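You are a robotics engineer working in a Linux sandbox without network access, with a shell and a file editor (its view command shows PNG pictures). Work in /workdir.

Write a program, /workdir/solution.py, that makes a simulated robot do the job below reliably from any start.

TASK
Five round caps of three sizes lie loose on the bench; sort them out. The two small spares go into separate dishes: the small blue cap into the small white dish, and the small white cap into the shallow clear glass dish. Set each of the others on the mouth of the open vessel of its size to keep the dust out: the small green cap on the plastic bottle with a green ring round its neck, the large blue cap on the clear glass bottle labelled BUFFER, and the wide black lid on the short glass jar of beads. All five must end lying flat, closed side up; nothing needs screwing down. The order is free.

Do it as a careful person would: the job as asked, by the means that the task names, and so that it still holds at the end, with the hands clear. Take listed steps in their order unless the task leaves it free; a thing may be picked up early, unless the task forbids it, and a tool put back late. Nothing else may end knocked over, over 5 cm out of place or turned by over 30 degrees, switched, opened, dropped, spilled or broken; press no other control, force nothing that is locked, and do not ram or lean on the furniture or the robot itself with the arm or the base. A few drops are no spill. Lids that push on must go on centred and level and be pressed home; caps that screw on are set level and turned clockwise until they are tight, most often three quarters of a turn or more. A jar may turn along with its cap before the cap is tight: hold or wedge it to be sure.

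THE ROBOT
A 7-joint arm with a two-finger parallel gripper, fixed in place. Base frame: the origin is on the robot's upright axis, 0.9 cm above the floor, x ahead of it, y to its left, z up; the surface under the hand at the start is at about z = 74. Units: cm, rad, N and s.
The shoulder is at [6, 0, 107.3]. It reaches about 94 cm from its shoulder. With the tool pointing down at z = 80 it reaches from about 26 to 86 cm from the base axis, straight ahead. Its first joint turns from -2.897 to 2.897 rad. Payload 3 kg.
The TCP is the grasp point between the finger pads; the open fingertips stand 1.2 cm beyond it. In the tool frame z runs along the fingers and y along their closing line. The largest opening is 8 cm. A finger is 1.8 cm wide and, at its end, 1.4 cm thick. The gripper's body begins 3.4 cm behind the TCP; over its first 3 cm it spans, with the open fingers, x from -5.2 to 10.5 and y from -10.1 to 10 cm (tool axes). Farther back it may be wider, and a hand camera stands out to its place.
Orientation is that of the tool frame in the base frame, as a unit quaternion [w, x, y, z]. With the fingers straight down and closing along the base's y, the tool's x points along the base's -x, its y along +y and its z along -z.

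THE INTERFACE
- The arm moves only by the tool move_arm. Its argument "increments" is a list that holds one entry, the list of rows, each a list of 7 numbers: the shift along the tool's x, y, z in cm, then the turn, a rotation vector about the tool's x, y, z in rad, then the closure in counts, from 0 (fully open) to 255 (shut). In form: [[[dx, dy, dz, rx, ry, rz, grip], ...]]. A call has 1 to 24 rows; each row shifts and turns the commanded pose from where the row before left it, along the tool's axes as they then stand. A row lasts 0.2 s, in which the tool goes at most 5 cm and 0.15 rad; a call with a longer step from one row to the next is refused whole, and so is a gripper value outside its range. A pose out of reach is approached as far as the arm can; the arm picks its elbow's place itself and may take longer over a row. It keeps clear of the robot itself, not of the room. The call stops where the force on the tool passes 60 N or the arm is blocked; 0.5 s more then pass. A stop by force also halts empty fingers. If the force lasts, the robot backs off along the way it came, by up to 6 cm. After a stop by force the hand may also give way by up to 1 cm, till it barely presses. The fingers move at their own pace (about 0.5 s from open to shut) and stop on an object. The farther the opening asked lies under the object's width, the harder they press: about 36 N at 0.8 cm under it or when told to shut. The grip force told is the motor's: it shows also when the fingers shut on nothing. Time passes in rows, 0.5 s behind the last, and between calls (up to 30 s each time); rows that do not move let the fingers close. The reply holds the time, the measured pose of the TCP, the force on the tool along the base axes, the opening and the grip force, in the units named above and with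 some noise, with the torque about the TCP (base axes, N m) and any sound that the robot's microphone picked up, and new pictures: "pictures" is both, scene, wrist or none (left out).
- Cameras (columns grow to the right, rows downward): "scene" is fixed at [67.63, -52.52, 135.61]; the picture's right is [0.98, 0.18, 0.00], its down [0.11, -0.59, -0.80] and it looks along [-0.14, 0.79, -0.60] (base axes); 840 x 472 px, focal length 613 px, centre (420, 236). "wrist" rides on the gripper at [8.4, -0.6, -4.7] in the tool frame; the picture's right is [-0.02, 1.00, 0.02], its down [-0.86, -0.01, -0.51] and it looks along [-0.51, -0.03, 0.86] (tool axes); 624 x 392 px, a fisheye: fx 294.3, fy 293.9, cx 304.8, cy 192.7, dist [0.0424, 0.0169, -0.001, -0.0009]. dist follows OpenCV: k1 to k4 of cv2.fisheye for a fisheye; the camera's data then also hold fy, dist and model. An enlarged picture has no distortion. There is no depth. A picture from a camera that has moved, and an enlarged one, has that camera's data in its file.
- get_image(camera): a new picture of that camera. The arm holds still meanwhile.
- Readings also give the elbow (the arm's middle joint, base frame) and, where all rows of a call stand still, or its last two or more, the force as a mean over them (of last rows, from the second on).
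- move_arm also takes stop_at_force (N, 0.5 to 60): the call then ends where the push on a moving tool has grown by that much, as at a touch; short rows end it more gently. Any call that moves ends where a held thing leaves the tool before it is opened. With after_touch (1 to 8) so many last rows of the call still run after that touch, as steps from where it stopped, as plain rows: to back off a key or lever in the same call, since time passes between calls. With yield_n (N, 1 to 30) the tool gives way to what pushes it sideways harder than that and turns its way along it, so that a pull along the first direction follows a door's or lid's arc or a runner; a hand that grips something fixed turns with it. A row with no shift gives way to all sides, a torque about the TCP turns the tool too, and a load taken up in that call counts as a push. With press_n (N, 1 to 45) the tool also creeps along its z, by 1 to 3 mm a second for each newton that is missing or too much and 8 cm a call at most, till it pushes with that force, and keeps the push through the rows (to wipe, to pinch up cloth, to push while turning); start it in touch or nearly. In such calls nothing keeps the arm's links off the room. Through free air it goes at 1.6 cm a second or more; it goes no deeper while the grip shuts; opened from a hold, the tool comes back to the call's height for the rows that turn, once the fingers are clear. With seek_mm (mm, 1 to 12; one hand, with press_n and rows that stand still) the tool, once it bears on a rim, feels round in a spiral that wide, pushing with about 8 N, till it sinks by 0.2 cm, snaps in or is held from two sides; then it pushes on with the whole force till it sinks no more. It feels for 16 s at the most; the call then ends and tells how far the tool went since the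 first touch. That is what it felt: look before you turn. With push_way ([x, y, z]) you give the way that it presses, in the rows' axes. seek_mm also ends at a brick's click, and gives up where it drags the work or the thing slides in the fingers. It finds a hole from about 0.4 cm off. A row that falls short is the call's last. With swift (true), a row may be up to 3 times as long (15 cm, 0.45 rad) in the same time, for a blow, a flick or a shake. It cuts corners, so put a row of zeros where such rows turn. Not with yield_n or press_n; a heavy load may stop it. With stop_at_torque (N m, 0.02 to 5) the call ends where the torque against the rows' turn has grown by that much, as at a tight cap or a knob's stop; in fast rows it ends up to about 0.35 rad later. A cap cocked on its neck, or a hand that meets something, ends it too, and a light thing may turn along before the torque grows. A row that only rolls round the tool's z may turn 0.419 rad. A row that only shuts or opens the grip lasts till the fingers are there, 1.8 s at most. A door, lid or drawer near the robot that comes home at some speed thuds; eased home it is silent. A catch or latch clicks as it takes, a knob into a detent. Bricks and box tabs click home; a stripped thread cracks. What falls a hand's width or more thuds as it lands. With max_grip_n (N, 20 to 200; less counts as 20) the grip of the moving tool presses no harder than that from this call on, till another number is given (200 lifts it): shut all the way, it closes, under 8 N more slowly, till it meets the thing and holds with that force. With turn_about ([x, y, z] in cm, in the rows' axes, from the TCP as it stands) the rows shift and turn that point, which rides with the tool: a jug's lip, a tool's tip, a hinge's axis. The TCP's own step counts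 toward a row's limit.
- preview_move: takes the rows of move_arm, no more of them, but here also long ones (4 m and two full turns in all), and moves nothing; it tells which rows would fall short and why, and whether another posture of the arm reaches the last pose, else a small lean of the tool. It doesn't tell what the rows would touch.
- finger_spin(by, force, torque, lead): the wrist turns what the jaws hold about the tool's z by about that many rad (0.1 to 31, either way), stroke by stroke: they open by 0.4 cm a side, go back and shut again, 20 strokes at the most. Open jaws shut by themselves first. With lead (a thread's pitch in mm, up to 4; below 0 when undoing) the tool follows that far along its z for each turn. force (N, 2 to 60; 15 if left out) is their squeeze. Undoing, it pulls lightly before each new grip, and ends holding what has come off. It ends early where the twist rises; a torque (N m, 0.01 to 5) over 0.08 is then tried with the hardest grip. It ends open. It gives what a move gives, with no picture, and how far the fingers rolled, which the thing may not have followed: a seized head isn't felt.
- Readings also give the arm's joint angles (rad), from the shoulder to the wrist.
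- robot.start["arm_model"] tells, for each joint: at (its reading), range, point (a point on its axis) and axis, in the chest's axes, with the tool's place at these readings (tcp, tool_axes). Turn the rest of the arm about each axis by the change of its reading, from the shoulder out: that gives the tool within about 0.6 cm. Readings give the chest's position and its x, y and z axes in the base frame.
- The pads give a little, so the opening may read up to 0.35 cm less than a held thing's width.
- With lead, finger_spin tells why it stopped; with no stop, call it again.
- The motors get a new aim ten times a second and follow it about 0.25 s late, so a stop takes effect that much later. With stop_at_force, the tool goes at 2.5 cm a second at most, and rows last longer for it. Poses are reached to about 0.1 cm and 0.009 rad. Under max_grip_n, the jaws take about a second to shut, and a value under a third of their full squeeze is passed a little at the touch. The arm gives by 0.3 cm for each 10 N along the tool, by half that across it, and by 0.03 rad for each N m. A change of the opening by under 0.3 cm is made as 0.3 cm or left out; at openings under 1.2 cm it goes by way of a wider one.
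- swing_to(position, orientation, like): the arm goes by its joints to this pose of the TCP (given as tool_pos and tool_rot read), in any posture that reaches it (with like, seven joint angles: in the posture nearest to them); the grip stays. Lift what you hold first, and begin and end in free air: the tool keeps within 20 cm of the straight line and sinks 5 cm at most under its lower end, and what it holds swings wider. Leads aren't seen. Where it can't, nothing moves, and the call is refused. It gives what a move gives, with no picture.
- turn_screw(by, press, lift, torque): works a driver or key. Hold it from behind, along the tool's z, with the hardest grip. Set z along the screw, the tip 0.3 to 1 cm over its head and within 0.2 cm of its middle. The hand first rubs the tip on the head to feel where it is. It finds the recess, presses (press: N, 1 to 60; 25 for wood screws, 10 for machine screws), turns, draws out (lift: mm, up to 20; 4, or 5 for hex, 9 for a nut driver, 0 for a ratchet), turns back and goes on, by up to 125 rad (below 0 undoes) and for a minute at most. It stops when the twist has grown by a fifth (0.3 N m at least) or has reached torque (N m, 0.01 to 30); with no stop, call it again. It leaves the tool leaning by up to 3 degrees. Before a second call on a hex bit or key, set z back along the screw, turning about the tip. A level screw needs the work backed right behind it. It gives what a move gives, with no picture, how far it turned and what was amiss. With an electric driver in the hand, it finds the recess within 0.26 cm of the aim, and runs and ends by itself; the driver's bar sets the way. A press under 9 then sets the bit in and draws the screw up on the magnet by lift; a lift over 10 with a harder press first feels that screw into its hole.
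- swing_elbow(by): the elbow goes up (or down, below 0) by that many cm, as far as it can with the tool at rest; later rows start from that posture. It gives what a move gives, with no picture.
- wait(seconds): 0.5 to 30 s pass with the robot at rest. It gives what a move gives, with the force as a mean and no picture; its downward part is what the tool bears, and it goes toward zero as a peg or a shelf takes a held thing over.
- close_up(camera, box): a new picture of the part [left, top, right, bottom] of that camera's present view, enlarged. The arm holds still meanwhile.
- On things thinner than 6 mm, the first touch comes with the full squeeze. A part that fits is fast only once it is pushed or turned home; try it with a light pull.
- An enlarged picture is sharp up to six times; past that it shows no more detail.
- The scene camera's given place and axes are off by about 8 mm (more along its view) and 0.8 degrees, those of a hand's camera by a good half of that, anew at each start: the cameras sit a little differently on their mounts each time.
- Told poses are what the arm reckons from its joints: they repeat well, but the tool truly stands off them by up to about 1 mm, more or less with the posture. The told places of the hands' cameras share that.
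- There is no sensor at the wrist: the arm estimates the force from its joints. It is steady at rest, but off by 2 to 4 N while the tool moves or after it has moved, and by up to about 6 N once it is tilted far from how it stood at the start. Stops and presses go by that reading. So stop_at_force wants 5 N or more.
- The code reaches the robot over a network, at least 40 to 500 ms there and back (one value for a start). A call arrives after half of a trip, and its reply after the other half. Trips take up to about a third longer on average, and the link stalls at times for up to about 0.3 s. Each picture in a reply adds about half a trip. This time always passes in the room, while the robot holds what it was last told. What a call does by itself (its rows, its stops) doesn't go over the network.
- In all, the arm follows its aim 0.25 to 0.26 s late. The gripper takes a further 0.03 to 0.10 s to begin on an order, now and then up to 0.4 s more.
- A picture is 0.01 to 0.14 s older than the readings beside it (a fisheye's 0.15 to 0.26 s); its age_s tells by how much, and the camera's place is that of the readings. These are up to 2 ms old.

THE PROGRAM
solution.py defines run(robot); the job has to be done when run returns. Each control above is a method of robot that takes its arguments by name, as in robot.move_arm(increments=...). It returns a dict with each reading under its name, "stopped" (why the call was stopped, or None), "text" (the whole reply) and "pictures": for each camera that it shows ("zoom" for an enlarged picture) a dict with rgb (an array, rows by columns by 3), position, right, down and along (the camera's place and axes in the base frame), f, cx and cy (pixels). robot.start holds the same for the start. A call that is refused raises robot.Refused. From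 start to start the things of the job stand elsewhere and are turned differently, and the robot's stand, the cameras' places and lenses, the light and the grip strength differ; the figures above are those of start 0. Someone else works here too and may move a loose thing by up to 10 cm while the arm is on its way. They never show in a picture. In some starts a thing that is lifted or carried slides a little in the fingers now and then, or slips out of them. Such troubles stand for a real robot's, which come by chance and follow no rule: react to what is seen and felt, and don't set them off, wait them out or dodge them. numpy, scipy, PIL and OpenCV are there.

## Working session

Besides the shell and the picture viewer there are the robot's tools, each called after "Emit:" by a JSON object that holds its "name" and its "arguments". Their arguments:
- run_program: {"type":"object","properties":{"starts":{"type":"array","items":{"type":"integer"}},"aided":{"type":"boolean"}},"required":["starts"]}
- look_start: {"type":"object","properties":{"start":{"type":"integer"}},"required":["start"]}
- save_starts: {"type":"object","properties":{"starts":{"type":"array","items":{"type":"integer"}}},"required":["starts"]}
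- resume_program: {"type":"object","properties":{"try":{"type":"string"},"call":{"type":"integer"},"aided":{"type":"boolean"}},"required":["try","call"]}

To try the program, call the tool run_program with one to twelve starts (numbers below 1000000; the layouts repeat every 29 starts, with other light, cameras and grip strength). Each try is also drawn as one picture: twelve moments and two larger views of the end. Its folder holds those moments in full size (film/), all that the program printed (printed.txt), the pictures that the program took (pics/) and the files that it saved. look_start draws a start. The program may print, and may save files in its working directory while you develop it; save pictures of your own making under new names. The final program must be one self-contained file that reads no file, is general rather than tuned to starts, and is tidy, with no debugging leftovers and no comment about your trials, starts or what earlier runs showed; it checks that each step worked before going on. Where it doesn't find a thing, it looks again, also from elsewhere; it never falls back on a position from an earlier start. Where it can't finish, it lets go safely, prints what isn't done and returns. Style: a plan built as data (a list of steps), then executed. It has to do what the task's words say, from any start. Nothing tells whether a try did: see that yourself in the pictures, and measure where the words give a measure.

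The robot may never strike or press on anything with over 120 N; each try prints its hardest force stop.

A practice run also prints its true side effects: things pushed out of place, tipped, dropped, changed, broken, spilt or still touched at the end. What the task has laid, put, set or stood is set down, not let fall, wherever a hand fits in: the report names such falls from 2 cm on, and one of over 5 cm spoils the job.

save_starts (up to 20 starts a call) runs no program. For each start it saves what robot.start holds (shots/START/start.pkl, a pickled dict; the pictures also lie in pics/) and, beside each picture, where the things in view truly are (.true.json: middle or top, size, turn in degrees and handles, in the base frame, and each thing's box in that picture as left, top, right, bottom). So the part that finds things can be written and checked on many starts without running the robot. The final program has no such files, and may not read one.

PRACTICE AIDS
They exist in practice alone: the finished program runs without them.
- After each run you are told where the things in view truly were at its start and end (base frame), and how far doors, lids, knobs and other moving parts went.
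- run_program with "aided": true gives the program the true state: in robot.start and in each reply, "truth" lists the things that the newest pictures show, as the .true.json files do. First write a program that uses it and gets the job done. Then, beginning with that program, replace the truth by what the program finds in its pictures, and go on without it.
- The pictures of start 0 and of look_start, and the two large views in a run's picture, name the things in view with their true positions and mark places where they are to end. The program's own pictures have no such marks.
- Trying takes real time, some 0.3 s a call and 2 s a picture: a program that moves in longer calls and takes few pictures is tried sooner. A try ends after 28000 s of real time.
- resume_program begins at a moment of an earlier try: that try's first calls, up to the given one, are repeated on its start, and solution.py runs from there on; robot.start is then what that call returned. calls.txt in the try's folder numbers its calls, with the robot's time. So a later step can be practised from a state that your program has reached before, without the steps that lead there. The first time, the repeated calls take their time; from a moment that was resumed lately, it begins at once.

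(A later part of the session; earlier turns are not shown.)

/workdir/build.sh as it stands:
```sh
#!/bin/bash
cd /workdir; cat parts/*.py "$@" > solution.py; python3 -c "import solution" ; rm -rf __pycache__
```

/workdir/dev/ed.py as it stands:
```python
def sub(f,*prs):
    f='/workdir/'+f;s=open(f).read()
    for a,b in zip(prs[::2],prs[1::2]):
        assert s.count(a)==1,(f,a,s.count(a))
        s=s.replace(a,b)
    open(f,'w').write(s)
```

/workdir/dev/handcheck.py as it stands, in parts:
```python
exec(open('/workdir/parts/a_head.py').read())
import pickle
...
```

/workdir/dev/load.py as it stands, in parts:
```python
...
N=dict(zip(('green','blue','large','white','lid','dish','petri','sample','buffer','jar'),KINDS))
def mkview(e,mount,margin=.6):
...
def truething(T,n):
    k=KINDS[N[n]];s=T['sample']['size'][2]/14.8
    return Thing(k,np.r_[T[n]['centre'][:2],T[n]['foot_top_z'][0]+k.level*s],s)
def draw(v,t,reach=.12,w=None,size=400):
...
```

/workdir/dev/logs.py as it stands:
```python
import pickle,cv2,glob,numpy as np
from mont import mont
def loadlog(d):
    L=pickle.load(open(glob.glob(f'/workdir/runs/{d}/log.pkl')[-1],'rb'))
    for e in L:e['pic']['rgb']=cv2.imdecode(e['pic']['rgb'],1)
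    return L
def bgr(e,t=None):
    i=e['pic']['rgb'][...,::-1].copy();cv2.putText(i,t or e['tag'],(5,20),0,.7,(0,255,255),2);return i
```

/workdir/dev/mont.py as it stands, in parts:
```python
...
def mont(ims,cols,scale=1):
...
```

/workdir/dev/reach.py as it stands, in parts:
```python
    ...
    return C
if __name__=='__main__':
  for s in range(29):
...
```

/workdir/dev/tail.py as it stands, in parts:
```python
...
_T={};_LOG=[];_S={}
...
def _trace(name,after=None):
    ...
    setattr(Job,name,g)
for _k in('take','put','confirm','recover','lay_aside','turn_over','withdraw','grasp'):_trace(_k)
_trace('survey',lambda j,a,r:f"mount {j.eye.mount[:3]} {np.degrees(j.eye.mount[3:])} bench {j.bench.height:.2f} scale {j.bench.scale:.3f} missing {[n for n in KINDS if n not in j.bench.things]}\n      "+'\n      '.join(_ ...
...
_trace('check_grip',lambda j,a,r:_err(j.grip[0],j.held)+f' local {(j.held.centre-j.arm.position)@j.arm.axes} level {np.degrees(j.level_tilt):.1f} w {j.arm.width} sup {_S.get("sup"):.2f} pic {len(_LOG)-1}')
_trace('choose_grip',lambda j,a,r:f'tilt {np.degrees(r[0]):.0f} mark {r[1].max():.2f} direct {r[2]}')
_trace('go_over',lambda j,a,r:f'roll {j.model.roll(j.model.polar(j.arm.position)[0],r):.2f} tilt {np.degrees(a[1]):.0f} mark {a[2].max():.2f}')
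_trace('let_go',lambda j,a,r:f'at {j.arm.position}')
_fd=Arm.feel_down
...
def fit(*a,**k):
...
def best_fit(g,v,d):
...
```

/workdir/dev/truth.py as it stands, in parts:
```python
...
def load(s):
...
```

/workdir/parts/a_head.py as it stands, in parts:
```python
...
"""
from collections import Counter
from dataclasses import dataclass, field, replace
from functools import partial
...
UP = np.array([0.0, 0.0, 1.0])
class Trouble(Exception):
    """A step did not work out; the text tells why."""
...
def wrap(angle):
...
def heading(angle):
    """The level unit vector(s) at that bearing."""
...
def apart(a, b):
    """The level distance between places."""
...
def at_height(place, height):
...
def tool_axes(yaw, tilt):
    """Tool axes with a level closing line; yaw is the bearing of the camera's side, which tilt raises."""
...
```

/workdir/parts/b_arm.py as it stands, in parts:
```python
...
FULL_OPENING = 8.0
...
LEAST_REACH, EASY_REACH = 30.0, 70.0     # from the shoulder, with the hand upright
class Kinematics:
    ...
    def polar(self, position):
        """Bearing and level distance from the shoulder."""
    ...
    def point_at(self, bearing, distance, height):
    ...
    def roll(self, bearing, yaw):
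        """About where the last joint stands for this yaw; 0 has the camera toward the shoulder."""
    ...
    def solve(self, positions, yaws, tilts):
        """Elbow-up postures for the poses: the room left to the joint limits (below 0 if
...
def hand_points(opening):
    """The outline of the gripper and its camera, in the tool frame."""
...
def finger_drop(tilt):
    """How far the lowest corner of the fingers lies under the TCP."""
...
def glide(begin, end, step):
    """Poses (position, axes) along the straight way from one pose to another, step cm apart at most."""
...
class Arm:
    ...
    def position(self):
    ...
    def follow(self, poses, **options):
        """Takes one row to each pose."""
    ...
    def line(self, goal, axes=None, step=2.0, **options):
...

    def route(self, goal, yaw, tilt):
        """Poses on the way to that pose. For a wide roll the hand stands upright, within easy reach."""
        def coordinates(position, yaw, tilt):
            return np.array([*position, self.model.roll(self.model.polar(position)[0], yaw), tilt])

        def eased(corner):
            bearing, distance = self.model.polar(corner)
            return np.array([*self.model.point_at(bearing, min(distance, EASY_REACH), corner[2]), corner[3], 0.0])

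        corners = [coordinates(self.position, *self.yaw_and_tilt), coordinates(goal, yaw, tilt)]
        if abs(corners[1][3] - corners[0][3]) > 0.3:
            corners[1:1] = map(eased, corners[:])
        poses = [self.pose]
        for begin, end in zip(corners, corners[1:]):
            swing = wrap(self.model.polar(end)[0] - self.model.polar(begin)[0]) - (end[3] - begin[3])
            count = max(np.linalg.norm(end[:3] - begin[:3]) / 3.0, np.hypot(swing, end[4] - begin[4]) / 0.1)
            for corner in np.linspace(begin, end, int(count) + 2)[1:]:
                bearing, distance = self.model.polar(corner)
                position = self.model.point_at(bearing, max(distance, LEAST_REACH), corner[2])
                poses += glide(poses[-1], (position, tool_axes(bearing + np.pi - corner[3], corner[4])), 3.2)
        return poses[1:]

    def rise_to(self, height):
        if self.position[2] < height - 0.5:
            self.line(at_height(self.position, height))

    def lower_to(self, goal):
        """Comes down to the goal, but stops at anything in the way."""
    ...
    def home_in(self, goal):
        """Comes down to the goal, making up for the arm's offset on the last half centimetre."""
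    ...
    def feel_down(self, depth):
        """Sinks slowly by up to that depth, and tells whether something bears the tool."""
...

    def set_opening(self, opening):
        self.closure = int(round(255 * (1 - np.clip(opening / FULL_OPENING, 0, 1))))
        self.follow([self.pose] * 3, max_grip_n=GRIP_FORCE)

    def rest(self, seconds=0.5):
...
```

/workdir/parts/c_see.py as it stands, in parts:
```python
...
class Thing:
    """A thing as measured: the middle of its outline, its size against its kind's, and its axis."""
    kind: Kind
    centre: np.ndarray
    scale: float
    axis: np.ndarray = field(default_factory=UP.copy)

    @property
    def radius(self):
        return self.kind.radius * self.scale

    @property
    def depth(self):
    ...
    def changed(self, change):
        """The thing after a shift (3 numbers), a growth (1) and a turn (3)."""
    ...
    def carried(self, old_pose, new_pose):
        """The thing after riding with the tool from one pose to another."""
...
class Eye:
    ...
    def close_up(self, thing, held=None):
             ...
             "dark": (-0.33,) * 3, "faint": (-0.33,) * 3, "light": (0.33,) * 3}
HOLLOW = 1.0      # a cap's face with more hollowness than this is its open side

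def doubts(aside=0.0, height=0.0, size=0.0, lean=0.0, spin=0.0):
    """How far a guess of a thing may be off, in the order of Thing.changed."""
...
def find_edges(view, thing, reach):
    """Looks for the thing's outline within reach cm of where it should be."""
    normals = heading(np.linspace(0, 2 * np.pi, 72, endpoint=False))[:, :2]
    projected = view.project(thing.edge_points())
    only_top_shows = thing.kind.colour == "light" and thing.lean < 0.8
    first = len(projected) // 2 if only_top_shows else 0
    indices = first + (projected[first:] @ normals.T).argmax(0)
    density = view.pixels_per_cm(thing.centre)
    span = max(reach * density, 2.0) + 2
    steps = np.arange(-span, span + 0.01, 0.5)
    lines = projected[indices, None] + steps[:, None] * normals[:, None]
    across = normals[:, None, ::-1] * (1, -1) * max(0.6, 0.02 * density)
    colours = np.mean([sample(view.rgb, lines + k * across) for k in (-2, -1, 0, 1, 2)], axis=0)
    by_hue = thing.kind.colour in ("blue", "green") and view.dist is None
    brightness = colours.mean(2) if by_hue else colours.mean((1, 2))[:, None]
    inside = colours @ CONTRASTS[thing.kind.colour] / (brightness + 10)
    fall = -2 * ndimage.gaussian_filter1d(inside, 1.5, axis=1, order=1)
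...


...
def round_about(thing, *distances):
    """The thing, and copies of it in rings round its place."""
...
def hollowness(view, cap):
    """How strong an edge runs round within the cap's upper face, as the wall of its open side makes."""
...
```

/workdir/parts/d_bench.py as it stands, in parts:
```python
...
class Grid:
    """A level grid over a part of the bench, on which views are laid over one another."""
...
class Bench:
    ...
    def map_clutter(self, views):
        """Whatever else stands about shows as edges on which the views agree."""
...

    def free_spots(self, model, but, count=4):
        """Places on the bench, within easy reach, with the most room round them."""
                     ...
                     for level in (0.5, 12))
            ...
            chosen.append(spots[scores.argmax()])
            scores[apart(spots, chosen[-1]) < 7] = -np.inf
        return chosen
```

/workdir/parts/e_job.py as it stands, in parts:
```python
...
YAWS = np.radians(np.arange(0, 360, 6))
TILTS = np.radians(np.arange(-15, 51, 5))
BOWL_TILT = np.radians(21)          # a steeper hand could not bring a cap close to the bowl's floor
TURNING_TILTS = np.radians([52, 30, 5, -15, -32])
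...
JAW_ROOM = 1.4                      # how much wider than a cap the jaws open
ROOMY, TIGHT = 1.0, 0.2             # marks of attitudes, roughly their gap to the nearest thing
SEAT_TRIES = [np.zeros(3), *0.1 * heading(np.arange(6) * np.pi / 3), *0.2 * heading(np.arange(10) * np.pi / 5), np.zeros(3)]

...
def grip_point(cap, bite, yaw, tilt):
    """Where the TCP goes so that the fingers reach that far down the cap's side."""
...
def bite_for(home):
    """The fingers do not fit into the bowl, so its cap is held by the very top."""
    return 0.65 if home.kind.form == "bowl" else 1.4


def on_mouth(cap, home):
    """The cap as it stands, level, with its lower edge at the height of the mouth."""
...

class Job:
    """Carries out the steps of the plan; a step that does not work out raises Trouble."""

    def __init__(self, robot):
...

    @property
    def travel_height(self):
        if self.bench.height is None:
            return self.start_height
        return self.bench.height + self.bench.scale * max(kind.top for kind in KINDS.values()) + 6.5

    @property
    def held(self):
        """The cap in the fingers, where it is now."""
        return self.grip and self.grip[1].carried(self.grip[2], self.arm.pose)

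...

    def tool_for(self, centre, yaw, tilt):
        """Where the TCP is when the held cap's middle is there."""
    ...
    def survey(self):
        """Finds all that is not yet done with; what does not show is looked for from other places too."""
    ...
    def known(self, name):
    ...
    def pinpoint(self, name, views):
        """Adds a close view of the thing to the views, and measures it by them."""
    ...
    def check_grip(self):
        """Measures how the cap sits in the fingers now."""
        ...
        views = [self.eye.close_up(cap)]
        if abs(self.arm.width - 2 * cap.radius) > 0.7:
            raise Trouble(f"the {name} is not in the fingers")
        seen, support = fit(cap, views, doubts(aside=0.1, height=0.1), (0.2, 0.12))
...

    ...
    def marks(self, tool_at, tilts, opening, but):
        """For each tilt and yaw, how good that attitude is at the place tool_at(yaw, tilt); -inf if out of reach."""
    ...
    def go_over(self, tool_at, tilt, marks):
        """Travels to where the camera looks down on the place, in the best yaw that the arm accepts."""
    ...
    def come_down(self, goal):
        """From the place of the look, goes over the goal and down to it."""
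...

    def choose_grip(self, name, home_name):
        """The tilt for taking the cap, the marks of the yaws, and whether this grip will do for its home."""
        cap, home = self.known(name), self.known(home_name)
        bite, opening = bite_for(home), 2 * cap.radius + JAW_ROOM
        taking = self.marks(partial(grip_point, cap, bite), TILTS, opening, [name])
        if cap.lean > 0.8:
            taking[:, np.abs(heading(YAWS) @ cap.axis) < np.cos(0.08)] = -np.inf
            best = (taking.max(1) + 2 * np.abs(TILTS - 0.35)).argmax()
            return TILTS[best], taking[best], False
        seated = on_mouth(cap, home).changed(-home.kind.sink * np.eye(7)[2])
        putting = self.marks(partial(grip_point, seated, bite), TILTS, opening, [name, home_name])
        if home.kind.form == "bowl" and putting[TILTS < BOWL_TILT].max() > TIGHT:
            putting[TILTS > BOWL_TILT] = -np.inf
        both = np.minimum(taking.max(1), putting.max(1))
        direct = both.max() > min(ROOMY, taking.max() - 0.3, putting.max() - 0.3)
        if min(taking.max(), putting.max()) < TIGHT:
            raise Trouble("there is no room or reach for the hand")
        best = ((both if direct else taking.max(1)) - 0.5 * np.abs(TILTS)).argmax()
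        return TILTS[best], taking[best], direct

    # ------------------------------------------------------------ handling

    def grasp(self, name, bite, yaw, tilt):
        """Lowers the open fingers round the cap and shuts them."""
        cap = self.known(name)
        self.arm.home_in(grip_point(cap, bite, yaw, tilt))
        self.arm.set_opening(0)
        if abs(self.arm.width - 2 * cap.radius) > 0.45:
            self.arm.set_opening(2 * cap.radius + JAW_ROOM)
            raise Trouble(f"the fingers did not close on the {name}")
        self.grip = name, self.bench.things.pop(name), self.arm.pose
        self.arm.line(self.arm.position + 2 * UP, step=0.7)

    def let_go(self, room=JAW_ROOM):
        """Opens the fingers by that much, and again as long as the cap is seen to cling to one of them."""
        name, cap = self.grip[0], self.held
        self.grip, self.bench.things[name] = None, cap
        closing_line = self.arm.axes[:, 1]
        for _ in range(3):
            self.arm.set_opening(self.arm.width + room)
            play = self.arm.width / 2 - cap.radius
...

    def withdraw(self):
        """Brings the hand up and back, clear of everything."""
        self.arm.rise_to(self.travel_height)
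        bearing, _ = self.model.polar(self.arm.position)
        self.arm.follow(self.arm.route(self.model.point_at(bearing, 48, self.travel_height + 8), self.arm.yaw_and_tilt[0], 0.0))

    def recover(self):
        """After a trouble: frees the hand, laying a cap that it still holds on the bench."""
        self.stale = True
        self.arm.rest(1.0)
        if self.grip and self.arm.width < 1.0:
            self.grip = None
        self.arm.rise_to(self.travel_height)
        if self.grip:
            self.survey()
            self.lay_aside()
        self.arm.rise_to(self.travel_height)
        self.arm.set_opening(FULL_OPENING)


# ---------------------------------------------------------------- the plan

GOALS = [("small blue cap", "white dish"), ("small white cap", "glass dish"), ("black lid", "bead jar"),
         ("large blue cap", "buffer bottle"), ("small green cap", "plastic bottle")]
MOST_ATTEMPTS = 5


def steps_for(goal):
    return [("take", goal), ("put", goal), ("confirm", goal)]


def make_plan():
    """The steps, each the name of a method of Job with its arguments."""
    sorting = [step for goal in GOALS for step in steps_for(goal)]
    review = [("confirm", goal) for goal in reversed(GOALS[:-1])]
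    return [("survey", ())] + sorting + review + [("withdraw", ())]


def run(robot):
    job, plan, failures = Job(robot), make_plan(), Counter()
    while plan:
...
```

```bash
cd /workdir && for s in 3 0; do echo == $s; grep -A1 DRAG runs/015_start$s/out.txt | grep -E "DRAG|shed" | cut -c1-100;  python3 - $s <<'E'
import sys,re,numpy as np,collections
d=collections.defaultdict(list)
for l in open(f'/workdir/runs/015_start{sys.argv[1]}/out.txt'):
    m=re.match(r'(\(.*?\)) w (\S+) \[(.*?)\]',l)
    if m:d[m[1]].append([float(m[2])]+[float(x) for x in m[3].split()])
for k,v in d.items():v=np.array(v);print(k,'w',v[:,0].mean().round(2),np.sort(np.abs(v[:,2]))[::-1][:14])
E
done; tail -3 runs/015_start0/out.txt
```

```text
== 3
(12, 0) w 3.27 [-0.17  0.63  1.3 ] 0  DRAG
(0, 0) w 3.23 [ 0.08 -0.58  1.11] 0  DRAG
(0, 0) w 3.27 [-0.   -0.71  0.49] 8  DRAG
   shed [0.1, 0.8, 3.2] [ 0.09 -0.51  1.31] 0 0.0
(0, 0.5) w 3.23 [0.61 0.58 0.74] 2  DRAG
   shed [0.7, -1.4, 7.0] [0.51 0.48 1.28] 0 0.0
(12, 0) w 3.23 [-0.18 -0.58  1.33] 0  DRAG
(0, 0) w 3.27 [0.03 0.55 1.17] 0  DRAG
(12, 0) w 3.27 [-0.13  0.58  1.31] 0  DRAG
(0, 0) w 3.23 [0.01 0.62 0.78] 1  DRAG
   shed [-0.8, 1.0, 1.5] [-0.11  0.5   1.58] 0 0.0
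(12, 0) w 3.23 [-0.05 -0.68  1.33] 0  DRAG
(0, 0) w 3.25 [0.71 0.62 0.58 0.55 0.48 0.32 0.26 0.24 0.23 0.23 0.19 0.11 0.11 0.09]
(12, 0) w 3.25 [0.68 0.63 0.58 0.58 0.47 0.27 0.22 0.2  0.2  0.18 0.17 0.16 0.15 0.15]
(22, 0) w 3.25 [0.36 0.35 0.29 0.28 0.22 0.22 0.22 0.19 0.16 0.14 0.12 0.1  0.09 0.08]
(0, 0.5) w 3.24 [0.58 0.39 0.35 0.24 0.21 0.2  0.18 0.14 0.14 0.14 0.12 0.12 0.12 0.12]
== 0
(0, 0.5) w 3.25 [ 0.51 -0.65  0.56] 5  DRAG
   shed [-1.4, -0.7, 5.7] [ 0.44 -0.55  1.36] 0 0.0
(0, 0.5) w 3.25 [ 0.45 -0.65  0.65] 4  DRAG
   shed [-1.9, -0.1, 6.4] [ 0.29 -0.48  1.3 ] 0 0.0
(0, 0.5) w 3.22 [ 0.47 -0.67  1.1 ] 0  DRAG
(0, 0) w 3.25 [ 0.03 -0.62  1.08] 0  DRAG
(0, 0.5) w 3.25 [ 0.45 -0.67  0.67] 3  DRAG
   shed [0.3, 0.1, 7.1] [ 0.31 -0.52  1.33] 0 0.0
(0, 0) w 3.25 [ 0.07 -0.65  0.65] 4  DRAG
   shed [-3.0, 1.2, 10.4] [-0.17 -0.56  1.24] 0 0.0
(0, 0) w 3.25 [ 0.02 -0.67  0.49] 8  DRAG
(0, 0) w 3.25 [0.67 0.65 0.62 0.39 0.38 0.3  0.22 0.12 0.06 0.06 0.04 0.02 0.01]
(12, 0) w 3.24 [0.24 0.24 0.15 0.1  0.1  0.07 0.06 0.03 0.02 0.02 0.01 0.  ]
(22, 0) w 3.24 [0.35 0.29 0.27 0.25 0.15 0.1  0.1  0.1  0.08 0.05 0.04 0.01]
(0, 0.5) w 3.24 [0.67 0.67 0.65 0.65 0.39 0.23 0.15 0.15 0.14 0.11 0.07 0.06]
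(22, 0) w 3.25 [-0.4  -0.1   1.33] 0  
(0, 0.5) w 3.22 [ 0.46 -0.14  1.13] 0  
(0, 0) w 3.25 [ 0.02 -0.67  0.49] 8  DRAG
```

```bash
cd /workdir && cat dev/truth.py | head -40; cat dev/t6.py | head -40; ls shots/0 shots/0/pics
```

```text
import json,pickle,numpy as np
def name_things(things):
    "names in order: blue small, dish, white, petri, green, ..."
    out={};prev=None
    caps=[t for t in things if t['name']=='bottle cap']
    for i,t in enumerate(things):
        n=t['name']
        if n=='bottle cap':
            nx=things[i+1]['name'] if i+1<len(things) else ''
            if len(caps)==3: n=['blue','white','green'][[id(c) for c in caps].index(id(t))]
            else: n={'weighing dish':'blue','petri dish':'white','sample bottle':'green'}.get(nx,'cap?')
        n={'weighing dish':'dish','petri dish':'petri','sample bottle':'sample','cap':'large','lab bottle':'buffer','jar lid':'lid','bead jar':'jar'}.get(n,n)
        while n in out:n+='+'
        out[n]=t
    return out
def load(s):
    st=pickle.load(open(f'/workdir/shots/{s}/start.pkl','rb'))
    T={}
    for c in ('wrist','scene'):
        T.update(name_things(json.load(open(f'/workdir/shots/{s}/pics/000_{c}.true.json'))['things']))
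    return st,T
exec(open('load.py').read())
from truth import load
st,T=load(0);K=Kinematics(st)
L=np.array(FIRST_LOOKS[:1]+MORE_LOOKS[:1]+MORE_LOOKS[6:7]+MORE_LOOKS[12:])
for z in(97,101,108,116,120,127):
    print(z,K.solve(np.array([K.point_at(b,r,z) for b,r,_,_ in L]),L[:,0]+np.pi-L[:,2],L[:,3])[0])
print(len(hand_points(5)))
shots/0:
pics
start.pkl

shots/0/pics:
000_scene.json
000_scene.png
000_scene.true.json
000_wrist.json
000_wrist.png
000_wrist.true.json
```

```bash
cd /workdir/dev && cat > t7.py <<'E'
exec(open('load.py').read())
from truth import load
class R:pass
def mkjob(s):
    st,T=load(s);r=R();r.start=st;j=Job(r);b=j.bench
    b.height=T['sample']['foot_top_z'][0];b.scale=T['sample']['size'][2]/14.8
    b.things={N[n]:truething(T,n) for n in N if n in T};b.stands=[t.centre for t in b.things.values()]
    g=Grid(b.area,1/3);H=np.zeros((g.knots[1]*8//3+1,g.knots[0]*8//3+1));P=g.low+np.stack(np.indices(H.shape)[::-1],-1)
    for n,t in T.items():
        if n not in N and 'size' in t and abs(t['foot_top_z'][0]-b.height)<1:H[apart(P,np.array(t['centre']))<t['size'][0]/2]=t['size'][2]
    H[0,0]=1;b.clutter=ndimage.distance_transform_edt(np.arange(45)[:,None,None]>=H)
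    return j,T
if __name__=='__main__':
  for s in range(int(sys.argv[1]),29,2):
    j,T=mkjob(s);o=f'{s:2d}'
    for name,hn in GOALS:
        if name not in j.bench.things or hn not in j.bench.things:o+=' | -';continue
        cap,home=j.known(name),j.known(hn);op=2*cap.radius+JAW_ROOM;TL=np.radians([20,25,30,40,50])
        a=j.marks(partial(grip_point,cap,bite_for(home)),TL,op,[name]).max(1)
        b=j.marks(partial(grip_point,on_mouth(cap,home).changed(-home.kind.sink*np.eye(7)[2]),bite_for(home)),TL,op,[name,hn]).max(1)
        f=j.marks(partial(grip_point,cap,cap.radius),TURNING_TILTS,op,[name])
        m=np.minimum(a,b);o+=' | %4.1f %4.1f@%d f%4.1f'%(m[0],m.max(),np.degrees(TL[(m-.5*TL).argmax()])+.1,f.min(0).max())
    print(o,flush=True)
E
(python3 t7.py 0 > /tmp/a0 & python3 t7.py 1 > /tmp/a1; wait); cat /tmp/a0 /tmp/a1 | sort -n
```

```text
 0 |  1.5  1.6@20 f-2.1 |  1.6  1.6@20 f 1.3 |  1.6  1.6@20 f 1.1 |  1.6  1.6@20 f 1.5 |  1.6  1.6@20 f 1.5
 1 |  1.6  1.6@20 f 1.3 | -inf  1.4@40 f-2.8 |  1.6  1.6@20 f 1.4 | -inf  1.6@30 f 1.5 |  1.6  1.6@20 f 1.5
 2 |  1.5  1.5@20 f-0.6 | -inf -3.5@50 f-1.8 |  1.6  1.6@20 f 1.2 |  1.6  1.6@20 f 0.5 |  1.5  1.5@20 f 1.0
 3 |  1.5  1.5@20 f-0.6 |  1.5  1.5@20 f 0.9 | -0.1  1.3@40 f-2.4 |  1.6  1.6@20 f 1.5 |  1.5  1.5@20 f 1.1
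 4 |  1.6  1.6@20 f 1.5 |  1.5  1.5@20 f 1.5 |  1.5  1.5@20 f-2.3 |  1.5  1.5@20 f-0.1 |  1.6  1.6@20 f 1.5
 5 |  1.5  1.6@20 f 1.5 |  1.5  1.5@20 f 1.5 |  1.5  1.5@20 f-1.6 |  1.6  1.6@20 f 1.5 |  0.8  1.4@30 f-3.0
 6 |  1.6  1.6@20 f 1.5 |  1.6  1.6@20 f 1.5 |  1.6  1.6@20 f 1.5 |  1.6  1.6@20 f 1.5 |  1.6  1.6@20 f 1.5
 7 |  1.5  1.5@20 f 0.5 | -inf  1.4@50 f-2.9 |  1.5  1.5@20 f-0.2 |  1.6  1.6@20 f 1.5 |  1.6  1.6@20 f 1.5
 8 |  1.4  1.5@25 f-2.9 |  1.5  1.5@20 f-3.2 | -0.2  1.0@40 f-2.4 |  1.5  1.5@20 f-2.2 |  1.6  1.6@20 f 1.5
 9 |  1.6  1.6@20 f 0.4 |  1.5  1.5@20 f-2.3 |  1.5  1.5@20 f-1.9 | -inf  1.5@30 f 1.1 |  1.5  1.5@20 f 0.1
10 |  1.6  1.6@20 f-1.3 |  1.6  1.6@20 f 1.2 |  1.5  1.6@20 f-0.8 |  1.5  1.5@20 f 0.3 |  1.5  1.5@20 f 0.7
11 |  1.5  1.5@20 f-1.2 |  1.6  1.6@20 f 1.4 |  1.2  1.3@25 f-2.8 |  1.5  1.5@20 f-1.1 |  1.6  1.6@20 f-0.5
12 |  1.6  1.6@20 f 1.5 |  0.8  0.8@20 f-3.2 |  1.6  1.6@20 f 0.4 |  1.5  1.5@20 f 0.6 |  1.0  1.2@25 f-2.5
13 |  1.5  1.6@20 f-2.2 |  1.6  1.6@20 f 0.8 |  1.5  1.6@20 f 0.0 |  1.5  1.5@20 f-2.9 |  1.5  1.5@20 f-0.4
14 |  0.9  0.9@20 f-2.8 |  1.5  1.5@20 f 1.4 |  1.5  1.5@20 f-0.7 |  1.6  1.6@20 f 1.3 |  1.5  1.5@20 f-2.3
15 |  1.5  1.5@20 f-0.6 | -inf  1.6@25 f 1.5 |  1.5  1.5@20 f 0.3 |  1.5  1.5@20 f 1.2 | -inf  1.5@50 f-1.7
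16 |  1.6  1.6@20 f 1.5 |  1.5  1.5@20 f-1.7 |  1.5  1.5@20 f-1.5 |  1.6  1.6@20 f 0.0 | -inf  1.5@30 f 1.5
17 |  1.5  1.5@20 f-1.7 | -inf  1.4@50 f-1.9 |  1.6  1.6@20 f 1.1 |  1.6  1.6@20 f 1.5 |  1.6  1.6@20 f 1.3
18 |  1.6  1.6@20 f 1.0 |  1.6  1.6@20 f 1.5 |  0.7  0.9@25 f-2.8 |  1.5  1.5@20 f-0.1 |  1.5  1.5@20 f-1.9
19 |  1.6  1.6@20 f 1.6 | -2.1  1.4@40 f-3.2 |  1.5  1.6@20 f-1.0 |  1.6  1.6@20 f 1.5 |  1.6  1.6@20 f 1.0
20 |  1.3  1.5@30 f-2.0 |  1.6  1.6@20 f 1.5 |  1.5  1.5@20 f 0.7 |  1.5  1.5@20 f 0.4 |  1.5  1.6@20 f-1.6
21 |  1.5  1.6@20 f-1.7 |  1.6  1.6@20 f 1.5 |  1.5  1.5@20 f-1.2 |  1.6  1.6@20 f 1.5 |  1.5  1.5@20 f-1.8
22 |  1.6  1.6@20 f 1.4 |  1.6  1.6@20 f 1.5 |  1.6  1.6@20 f 0.3 |  1.6  1.6@20 f 1.5 |  1.6  1.6@20 f 1.5
23 |  1.5  1.5@20 f-0.3 |  1.6  1.6@20 f-0.0 |  1.6  1.6@20 f 1.3 |  1.5  1.5@20 f 1.4 |  1.5  1.5@20 f 1.4
24 |  1.6  1.6@20 f 1.5 |  1.6  1.6@20 f 1.5 |  1.5  1.5@20 f 1.4 |  1.6  1.6@20 f 1.4 |  1.5  1.5@20 f-1.7
25 |  1.5  1.6@20 f-2.5 |  1.6  1.6@20 f 1.5 |  1.5  1.5@20 f-1.0 |  1.6  1.6@20 f 1.5 | -inf  1.5@40 f-1.2
26 |  0.0  1.5@40 f-2.8 |  1.6  1.6@20 f 1.5 |  1.5  1.5@20 f-1.8 |  1.5  1.5@20 f-1.2 |  1.6  1.6@20 f 1.5
27 |  1.6  1.6@20 f 0.0 |  1.5  1.5@20 f 1.0 |  1.4  1.4@20 f-0.8 |  1.4  1.4@20 f-3.0 |  0.9  1.3@30 f-2.9
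28 |  1.6  1.6@20 f 1.6 |  1.5  1.6@20 f 1.5 |  1.5  1.5@20 f-0.3 |  1.5  1.5@20 f-0.1 |  0.1  0.9@30 f-3.0
```

```bash
cd /workdir/dev && cat > t8.py <<'E'
exec(open('t7.py').read().split("if __name__")[0])
ims=[]
for d,s in (('012_start3',3),('012_start12',12),('010_start0',0)):
    j,T=mkjob(s);L=loadlog(d);mount=L[30]['mount'];V=[mkview(e,mount) for e in L if e['tag'].startswith('survey')][:22]
    j.bench.map_clutter(V);H=(j.bench.clutter==0).sum(0)
    im=cv2.resize(cv2.applyColorMap((np.sqrt(H/32)*255).astype(np.uint8),cv2.COLORMAP_VIRIDIS),None,fx=5,fy=5,interpolation=0)
    for n,t in T.items():
        if 'size' in t:cv2.circle(im,tuple(((np.array(t['centre'][:2])-j.bench.area[0]+.5)*5).astype(int).tolist()),int(t['size'][0]*2.5),(0,0,255) if n in N else (255,255,255),1)
    ims.append(im[::-1])
    if s==3:
      for name,hn in GOALS:
        cap=j.known(name);f=j.marks(partial(grip_point,cap,cap.radius),TURNING_TILTS,2*cap.radius+JAW_ROOM,[name]);print(name,f.min(0).max(),f.max(1))
cv2.imwrite('m1.png',mont(ims,3,.8))
E
python3 t8.py
```

```text
small blue cap -0.602670776199443 [1.5  1.53 1.51 1.58 1.55]
small white cap 0.921887077456762 [1.52 1.52 1.55 1.53 1.46]
black lid -2.421829737289884 [0.21 0.68 1.46 0.19 0.74]
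large blue cap 1.469824067107287 [1.49 1.54 1.56 1.59 1.55]
small green cap 1.1447603569306806 [1.39 1.5  1.57 1.52 1.46]
```

View /workdir/dev/m1.png

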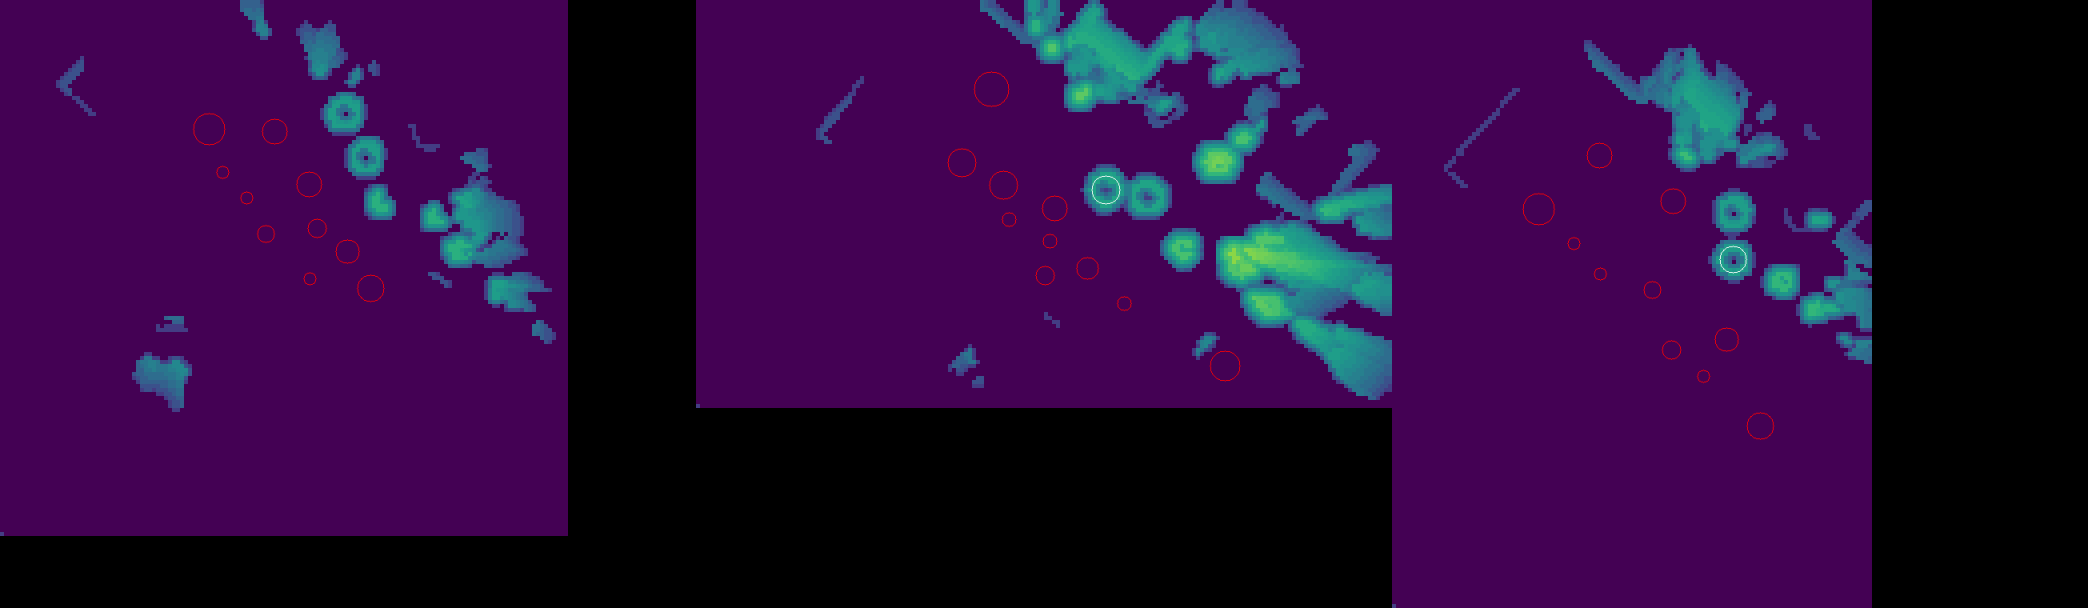

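```bash
cd /workdir && cp -r parts dev/old/parts_v1 && python3 - <<'E'
import sys;sys.path.insert(0,'dev')
from ed import sub
sub('parts/a_head.py','from collections import Counter\n','from contextlib import suppress\n')
s=open('parts/b_arm.py').read()
a=s.index('    def route(self');b=s.index('    def rise_to')
s=s[:a]+'''    def route(self, goal, yaw, tilt):
        """Poses on the way to that pose; where the straight way is out of reach, by way of an upright hand nearer by."""
        def coordinates(position, yaw, tilt):
            return np.array([*position, self.model.roll(self.model.polar(position)[0], yaw), tilt])

        def eased(corner):
            bearing, distance = self.model.polar(corner)
            return np.array([*self.model.point_at(bearing, min(distance, EASY_REACH), corner[2]), corner[3], 0.0])

        def way_through(corners):
            for begin, end in zip(corners, corners[1:]):
                swing = wrap(self.model.polar(end)[0] - self.model.polar(begin)[0]) - (end[3] - begin[3])
                count = max(np.linalg.norm(end[:3] - begin[:3]) / 3.0, np.hypot(swing, end[4] - begin[4]) / 0.1)
                for stage in np.linspace(begin, end, int(count) + 2)[1:]:
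                    bearing, distance = self.model.polar(stage)
                    yield self.model.point_at(bearing, max(distance, LEAST_REACH), stage[2]), bearing + np.pi - stage[3], stage[4]

        first, last = coordinates(self.position, *self.yaw_and_tilt), coordinates(goal, yaw, tilt)
        way = list(way_through([first, last]))
        if abs(last[3] - first[3]) > 0.3 and self.model.solve(*map(np.array, zip(*way)))[0].min() < 0.15:
            way = way_through([first, eased(first), eased(last), last])
        poses = [self.pose]
        for position, *attitude in way:
            poses += glide(poses[-1], (position, tool_axes(*attitude)), 3.2)
        return poses[1:]

'''+s[b:]
s=s.replace('''    def set_opening(self''','''    def wipe(self, place):
        """Goes gently to and fro at that place, across the closing line."""
        across = heading(self.yaw_and_tilt[0])
        with suppress(Stopped):
            for shift in (0, 0.5, -0.5, 0):
                self.line(place + shift * across, step=0.15, stop_at_force=12)

    def set_opening(self''')
open('parts/b_arm.py','w').write(s)
sub('parts/c_see.py','''its size against its kind's, and its axis."""''','''its size against its kind's, and its axis.

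    A cap's axis points to its closed side.
    """''','''    @property
    def half_height''','''    @property
    def upright(self):
        return self.axis[2] > 0.7

    @property
    def on_edge(self):
        return abs(self.axis[2]) <= 0.7

    @property
    def half_height''','thing.lean < 0.8','not thing.on_edge','HOLLOW = 1.0 ','HOLLOW = 3.0 ')
sub('parts/d_bench.py','count=4):','count=8):','chosen[-1]) < 7]','chosen[-1]) < 5]')
s=open('parts/e_job.py').read()
def rep(a,b,new):
    global s
    i=s.index(a);j=s.index(b,i) if b else len(s);s=s[:i]+new+s[j:]
rep('TILTS = np','SEAT_TRIES','''TILTS = np.radians([0, 12, 20, 25, 30, 35, 40, 45, 50])
BEST_TILT = np.radians(20)          # a cap that stands along the pads' grooves is apt to cling to them
TILT_COSTS = np.maximum(2.2 * (BEST_TILT - TILTS), 0.5 * (TILTS - BEST_TILT))
TURNING_TILTS = np.radians([53, 30, 5, -15, -32])
LOOK_BACK = 6.0                     # from this far back, the camera looks down past the fingers
JAW_ROOM, RELEASE = 1.4, 0.7        # how much wider than a cap the jaws open to take it, and to let it go
FULL_BITE, SMALL_BITE = 1.4, 0.55   # how far down a cap's side the fingers reach
ROOMY, SNUG, TIGHT = 1.0, 0.5, 0.2  # marks of attitudes, roughly their gap to the nearest thing
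''')
s=s.replace('return 0.65 if home.kind.form == "bowl" else 1.4','return SMALL_BITE if home.kind.form == "bowl" else FULL_BITE')
s=s.replace('''

class Job:''','''

def seated(cap, home):
    """The cap as it lies in the end."""
    return replace(cap, centre=on_mouth(cap, home).centre - home.kind.sink * home.scale * UP, axis=UP)


class Job:''')
rep('    def choose_grip','    def withdraw','''    def choose_grip(self, name, home_name):
        """How to take the cap: the bite, the tilt, the marks of the yaws, and what has to be done
        with it then, if it cannot go to its home in that grip."""
        cap, home = self.known(name), self.known(home_name)
        opening = 2 * cap.radius + JAW_ROOM
        facing = heading(YAWS) @ cap.axis if cap.on_edge else -np.ones(len(YAWS))
        if not cap.upright:
            turning = self.marks(partial(grip_point, cap, cap.radius), TURNING_TILTS, opening, [name]).min(0)
            turning[facing > -0.997] = -np.inf
            if turning.max() > SNUG:
                return cap.radius, TURNING_TILTS[0], turning, self.tip_over
        taking = self.marks(partial(grip_point, cap, FULL_BITE), TILTS, opening, [name])
        taking[:, np.abs(facing) < 0.997] = -np.inf
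        putting = self.marks(partial(grip_point, seated(cap, home), bite_for(home)), TILTS, opening, [name, home_name])
        if home.kind.form == "bowl" and putting[TILTS <= BEST_TILT].max() > TIGHT:
            putting[TILTS > BEST_TILT] = -np.inf      # a steeper hand keeps the cap too far from the bowl's floor
        if min(taking.max(), putting.max()) < TIGHT:
            raise Trouble("there is no room or reach for the hand")
        both = np.minimum(taking.max(1), putting.max(1))
        best = (np.where(both > TIGHT, both, -np.inf) - TILT_COSTS).argmax()
        if cap.upright and both[best] > max(TIGHT, min(ROOMY, taking.max(), putting.max()) - 0.3):
            return bite_for(home), TILTS[best], taking[best], None
        best = (np.where(taking.max(1) > TIGHT, taking.max(1), -np.inf) - TILT_COSTS).argmax()
        return FULL_BITE, TILTS[best], taking[best], self.lay_aside

    # ------------------------------------------------------------ handling

    def pick_up(self, name, bite, tilt, marks):
        """Goes to the cap and lifts it, unless it proves to lie the other way up; tells which."""
        cap, views = self.known(name), []
        yaw = self.go_over(partial(grip_point, cap, bite), tilt, marks)
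        self.arm.set_opening(2 * cap.radius + JAW_ROOM)
        cap = self.pinpoint(name, views)
        if not cap.on_edge and cap.upright == (hollowness(views[0], cap) > HOLLOW):
            self.bench.things[name] = replace(cap, axis=-cap.axis)
            return False
        self.come_down(grip_point(cap, bite, yaw, tilt) + (cap.half_height + 3) * UP)
        cap = self.pinpoint(name, views)
        self.arm.home_in(grip_point(cap, bite, yaw, tilt))
        self.arm.set_opening(0)
        if abs(self.arm.width - 2 * cap.radius) > 0.45:
            self.arm.set_opening(2 * cap.radius + JAW_ROOM)
            raise Trouble(f"the fingers did not close on the {name}")
        self.grip = name, self.bench.things.pop(name), self.arm.pose
        self.arm.line(self.arm.position + 2 * UP, step=0.7)
        self.check_grip()
        return True

    def clings(self):
        """Whether the cap that was held is seen to hang on one of the opened fingers."""
        cap = self.held
        view, play = self.eye.close_up(cap), self.arm.width / 2 - cap.radius
        for side in (-1, 1):
            guess = replace(cap, centre=cap.centre + side * play * self.arm.axes[:, 1])
            seen, support = fit(guess, [view], doubts(aside=0.3, height=0.3, lean=0.08), (0.4, 0.25, 0.12))
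            if support > 0.6 and np.linalg.norm(seen.centre - guess.centre) < 0.5:
                return True
        return False

    def let_go(self):
        """Opens the fingers and lifts them a little. A cap that comes along is wiped off on what bore it."""
        name, cap, place = self.grip[0], self.held, self.arm.position
        self.arm.set_opening(self.arm.width + RELEASE)
        for depth in (0.1, 0.2, 0.3):
            self.arm.line(place + 1.3 * UP, step=0.4)
            if not self.clings():
                self.grip, self.bench.things[name] = None, cap
                return
            self.arm.wipe(place - depth * UP)
        self.arm.set_opening(0)
        raise Trouble(f"the {name} clings to a finger")

    def set_on_bench(self):
        """Lowers the held cap till the bench bears it, and lets go."""
        if not self.arm.feel_down(self.held.centre[2] - self.held.half_height - self.bench.height + 1.2):
            raise Trouble("the bench is not felt under the cap")
        name, cap = self.grip[0], self.held
        self.let_go()
        axis = cap.axis * ((1, 1, 0) if cap.lean > 1.25 else UP)
        cap = replace(cap, axis=axis / np.linalg.norm(axis))
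        self.bench.things[name] = replace(cap, centre=at_height(cap.centre, self.bench.height + cap.half_height))

    def lay_aside(self):
        """Lays the held cap on a free spot, where it can be turned or taken in another way."""
        name, cap = self.grip[0], self.held
        tilt = np.clip(self.arm.yaw_and_tilt[1] if cap.lean > 1.25 else self.level_tilt, TILTS[0], TILTS[-1])
        options = []
        for spot in self.bench.free_spots(self.model, [name]):
            tool_at = partial(self.tool_for, spot + cap.depth / 2 * UP)
            marks = self.marks(tool_at, [tilt, *TURNING_TILTS], 2 * cap.radius + JAW_ROOM, [name])
            options.append((10 * min(marks[0].max(), ROOMY) + max(marks[1:].min(0).max(), -3), tool_at, marks[0]))
        _, tool_at, marks = max(options, key=lambda option: option[0])
        yaw = self.go_over(tool_at, tilt, marks)
        self.come_down(tool_at(yaw, tilt) + (cap.radius + 0.5) * UP)
        self.check_grip()
        self.set_on_bench()

    def tip_over(self):
        """Gives the held cap a quarter turn, as far as the camera stays clear of the bench, and sets it down."""
        yaw, _ = self.arm.yaw_and_tilt
        for tilt in TURNING_TILTS[0] - np.radians(np.arange(90, 50, -1)):
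            axes = tool_axes(yaw, tilt)
            cap = self.held.carried(self.arm.pose, (np.zeros(3), axes))
            if (hand_points(0) @ axes[2]).min() > cap.centre[2] - cap.half_height + 0.2:
                break
        self.arm.line(self.arm.position + UP, axes)
        self.set_on_bench()

    # ------------------------------------------------------------ the steps

    def take(self, name, home):
        """Picks the cap up, closed side up and in a grip that will do for its home."""
        self.free_hand()
        for _ in range(10):
            if self.stale:
                self.survey()
            bite, tilt, marks, remedy = self.choose_grip(name, home)
            if self.pick_up(name, bite, tilt, marks):
                if remedy is None:
                    return
                remedy()
        raise Trouble(f"the {name} could not be taken the right way up")

    def put(self, name, home_name):
        """Carries the held cap to its home, sets it down and draws the hand up."""
        home, views = self.known(home_name), []
        tilt = self.level_tilt
        tool_at = partial(self.tool_for, seated(self.held, home).centre)
        yaw = self.go_over(tool_at, tilt, self.marks(tool_at, [tilt], self.arm.width + JAW_ROOM, [home_name])[0])
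        home = self.pinpoint(home_name, views)
        self.come_down(self.tool_for(on_mouth(self.held, home).centre, yaw, tilt) + 4 * UP)
        home = self.pinpoint(home_name, views)
        sink = home.kind.sink * home.scale
        for shift in SEAT_TRIES:
            self.arm.line(at_height(self.arm.position, self.tool_for(on_mouth(self.held, home).centre, yaw, tilt)[2] + 1.5))
            self.check_grip()
            if abs(self.level_tilt - tilt) > 0.03:
                tilt = self.level_tilt
                self.arm.line(self.tool_for(on_mouth(self.held, home).centre, yaw, tilt) + 1.5 * UP, tool_axes(yaw, tilt))
            rim = self.arm.position + on_mouth(self.held, home).centre - self.held.centre + shift
            if home.kind.form == "bowl":
                self.arm.home_in(at_height(rim, home.mouth + 0.2 + finger_drop(tilt)))
                break
            self.arm.home_in(rim + 0.45 * UP)
            if not self.arm.feel_down(sink + 1.5):
                raise Trouble(f"the {home_name} is not felt under the {name}")
            if rim[2] - self.arm.position[2] > sink / 2:
                break
        self.let_go()
        self.placed[name] = home_name
        self.arm.line(self.arm.position + 3 * UP, step=0.7)
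        self.arm.rise_to(self.travel_height)
        self.arm.line(self.arm.position - LOOK_BACK * heading(yaw))

    def confirm(self, name, home_name):
        """Makes sure that a cap that was set down lies in or on its home, flat and closed side up."""
        if name not in self.placed:
            return
        cap = seated(self.known(name), self.known(home_name))
        if apart(cap.centre, self.arm.position) > LOOK_BACK + 2:
            bearing, distance = self.model.polar(cap.centre)
            self.arm.rise_to(self.travel_height)
            self.arm.follow(self.arm.route(self.model.point_at(bearing, np.clip(distance - 9, 44, 80), self.travel_height + 2),
                                           bearing, np.interp(distance, (50, 85), (0.3, 0.8))))
        view = self.eye.close_up(cap)
        seen, support = best_fit(round_about(cap, 0.8, 1.7), [view], doubts(aside=0.6, height=0.2, lean=0.08))
        if support < 0.5 or apart(seen.centre, cap.centre) > 2.6 or abs(seen.centre[2] - cap.centre[2]) > 1.8:
            del self.placed[name]
            raise Trouble(f"the {name} is not seen at the {home_name}")
        if seen.lean > 0.25 or hollowness(view, seen) > HOLLOW:
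            del self.placed[name]
            raise Trouble(f"the {name} does not lie flat with its closed side up")

''')
rep('    def withdraw',None,'''    def withdraw(self):
        """Brings the hand up and back, clear of everything."""
        self.free_hand()
        bearing, _ = self.model.polar(self.arm.position)
        self.arm.follow(self.arm.route(self.model.point_at(bearing, 48, self.travel_height + 8), self.arm.yaw_and_tilt[0], 0.0))

    def free_hand(self):
        """Raises the hand, after laying a cap that it still holds on the bench."""
        if self.grip:
            self.arm.rest(1.0)
            if self.arm.holds_something:
                self.survey()
                self.lay_aside()
            self.grip = None
        self.arm.rise_to(self.travel_height)
        self.arm.set_opening(FULL_OPENING)


# ---------------------------------------------------------------- the plan

GOALS = [("small blue cap", "white dish"), ("small white cap", "glass dish"), ("black lid", "bead jar"),
         ("large blue cap", "buffer bottle"), ("small green cap", "plastic bottle")]
MOST_ROUNDS = 5


def make_plan(goals):
    """The steps for these goals, each the name of a method of Job with its arguments."""
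    sorting = [(action, goal) for goal in goals for action in ("take", "put", "confirm")]
    review = [("confirm", goal) for goal in reversed(GOALS) if goal != goals[-1]]
    return sorting + review + [("withdraw", ())]


def execute(plan, job):
    """Runs the steps; after one that fails, the others of its goal are left for the next round."""
    failed = []
    for action, goal in plan:
        try:
            if goal not in failed:
                getattr(job, action)(*goal)
        except (Trouble, job.arm.robot.Refused) as trouble:
            print(f"Step '{' '.join((action, *goal[:1]))}' failed: {trouble}")
            failed.append(goal)
            job.stale = True


def run(robot):
    job, goals = Job(robot), GOALS
    for _ in range(MOST_ROUNDS):
        execute(make_plan(goals), job)
        goals = [(cap, home) for cap, home in GOALS if cap not in job.placed]
        if not goals:
            print("All five caps are sorted.")
            return
    print("Not done: " + "; ".join(f"the {cap} is not on or in the {home}" for cap, home in goals))
''')
s=s.replace('''        if abs(self.arm.width - 2 * cap.radius) > 0.7:
            raise Trouble(f"the {name} is not in the fingers")''','''        if not self.arm.holds_something:
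            raise Trouble(f"the {name} is not in the fingers")''')
open('parts/e_job.py','w').write(s)
sub('parts/b_arm.py','''    @property
    def yaw_and_tilt''','''    @property
    def holds_something(self):
        return self.closure == 255 and self.width > 1.0

    @property
    def yaw_and_tilt''')
sub('dev/tail.py',"('take','put','confirm','recover','lay_aside','turn_over','withdraw','grasp')","('take','put','confirm','lay_aside','tip_over','withdraw')",
"f'tilt {np.degrees(r[0]):.0f} mark {r[1].max():.2f} direct {r[2]}'","f'tilt {np.degrees(r[1]):.0f} mark {r[2].max():.2f} direct {r[3] is None}'",
"_trace('let_go',","_trace('clings',lambda j,a,r:f'{r} sup {_S[\"sup\"]:.2f} truth '+str({k:v for k,v in _T.get(_n[j.grip[0]],{}).items() if k in('centre','tilt')}))\n_trace('let_go',")
E
./build.sh dev/tail.py; grep -n "recover\|lowest_tilt\|turn_over\|BOWL_TILT" parts/*.py
```

```text
(no output)
```

```bash
cd /workdir && python3 - <<'E'
import sys;sys.path.insert(0,'dev')
from ed import sub
sub('parts/e_job.py','return sorting + review','return [("survey", ())] + sorting + review')
E
./build.sh dev/tail.py
```

```text
(no output)
```

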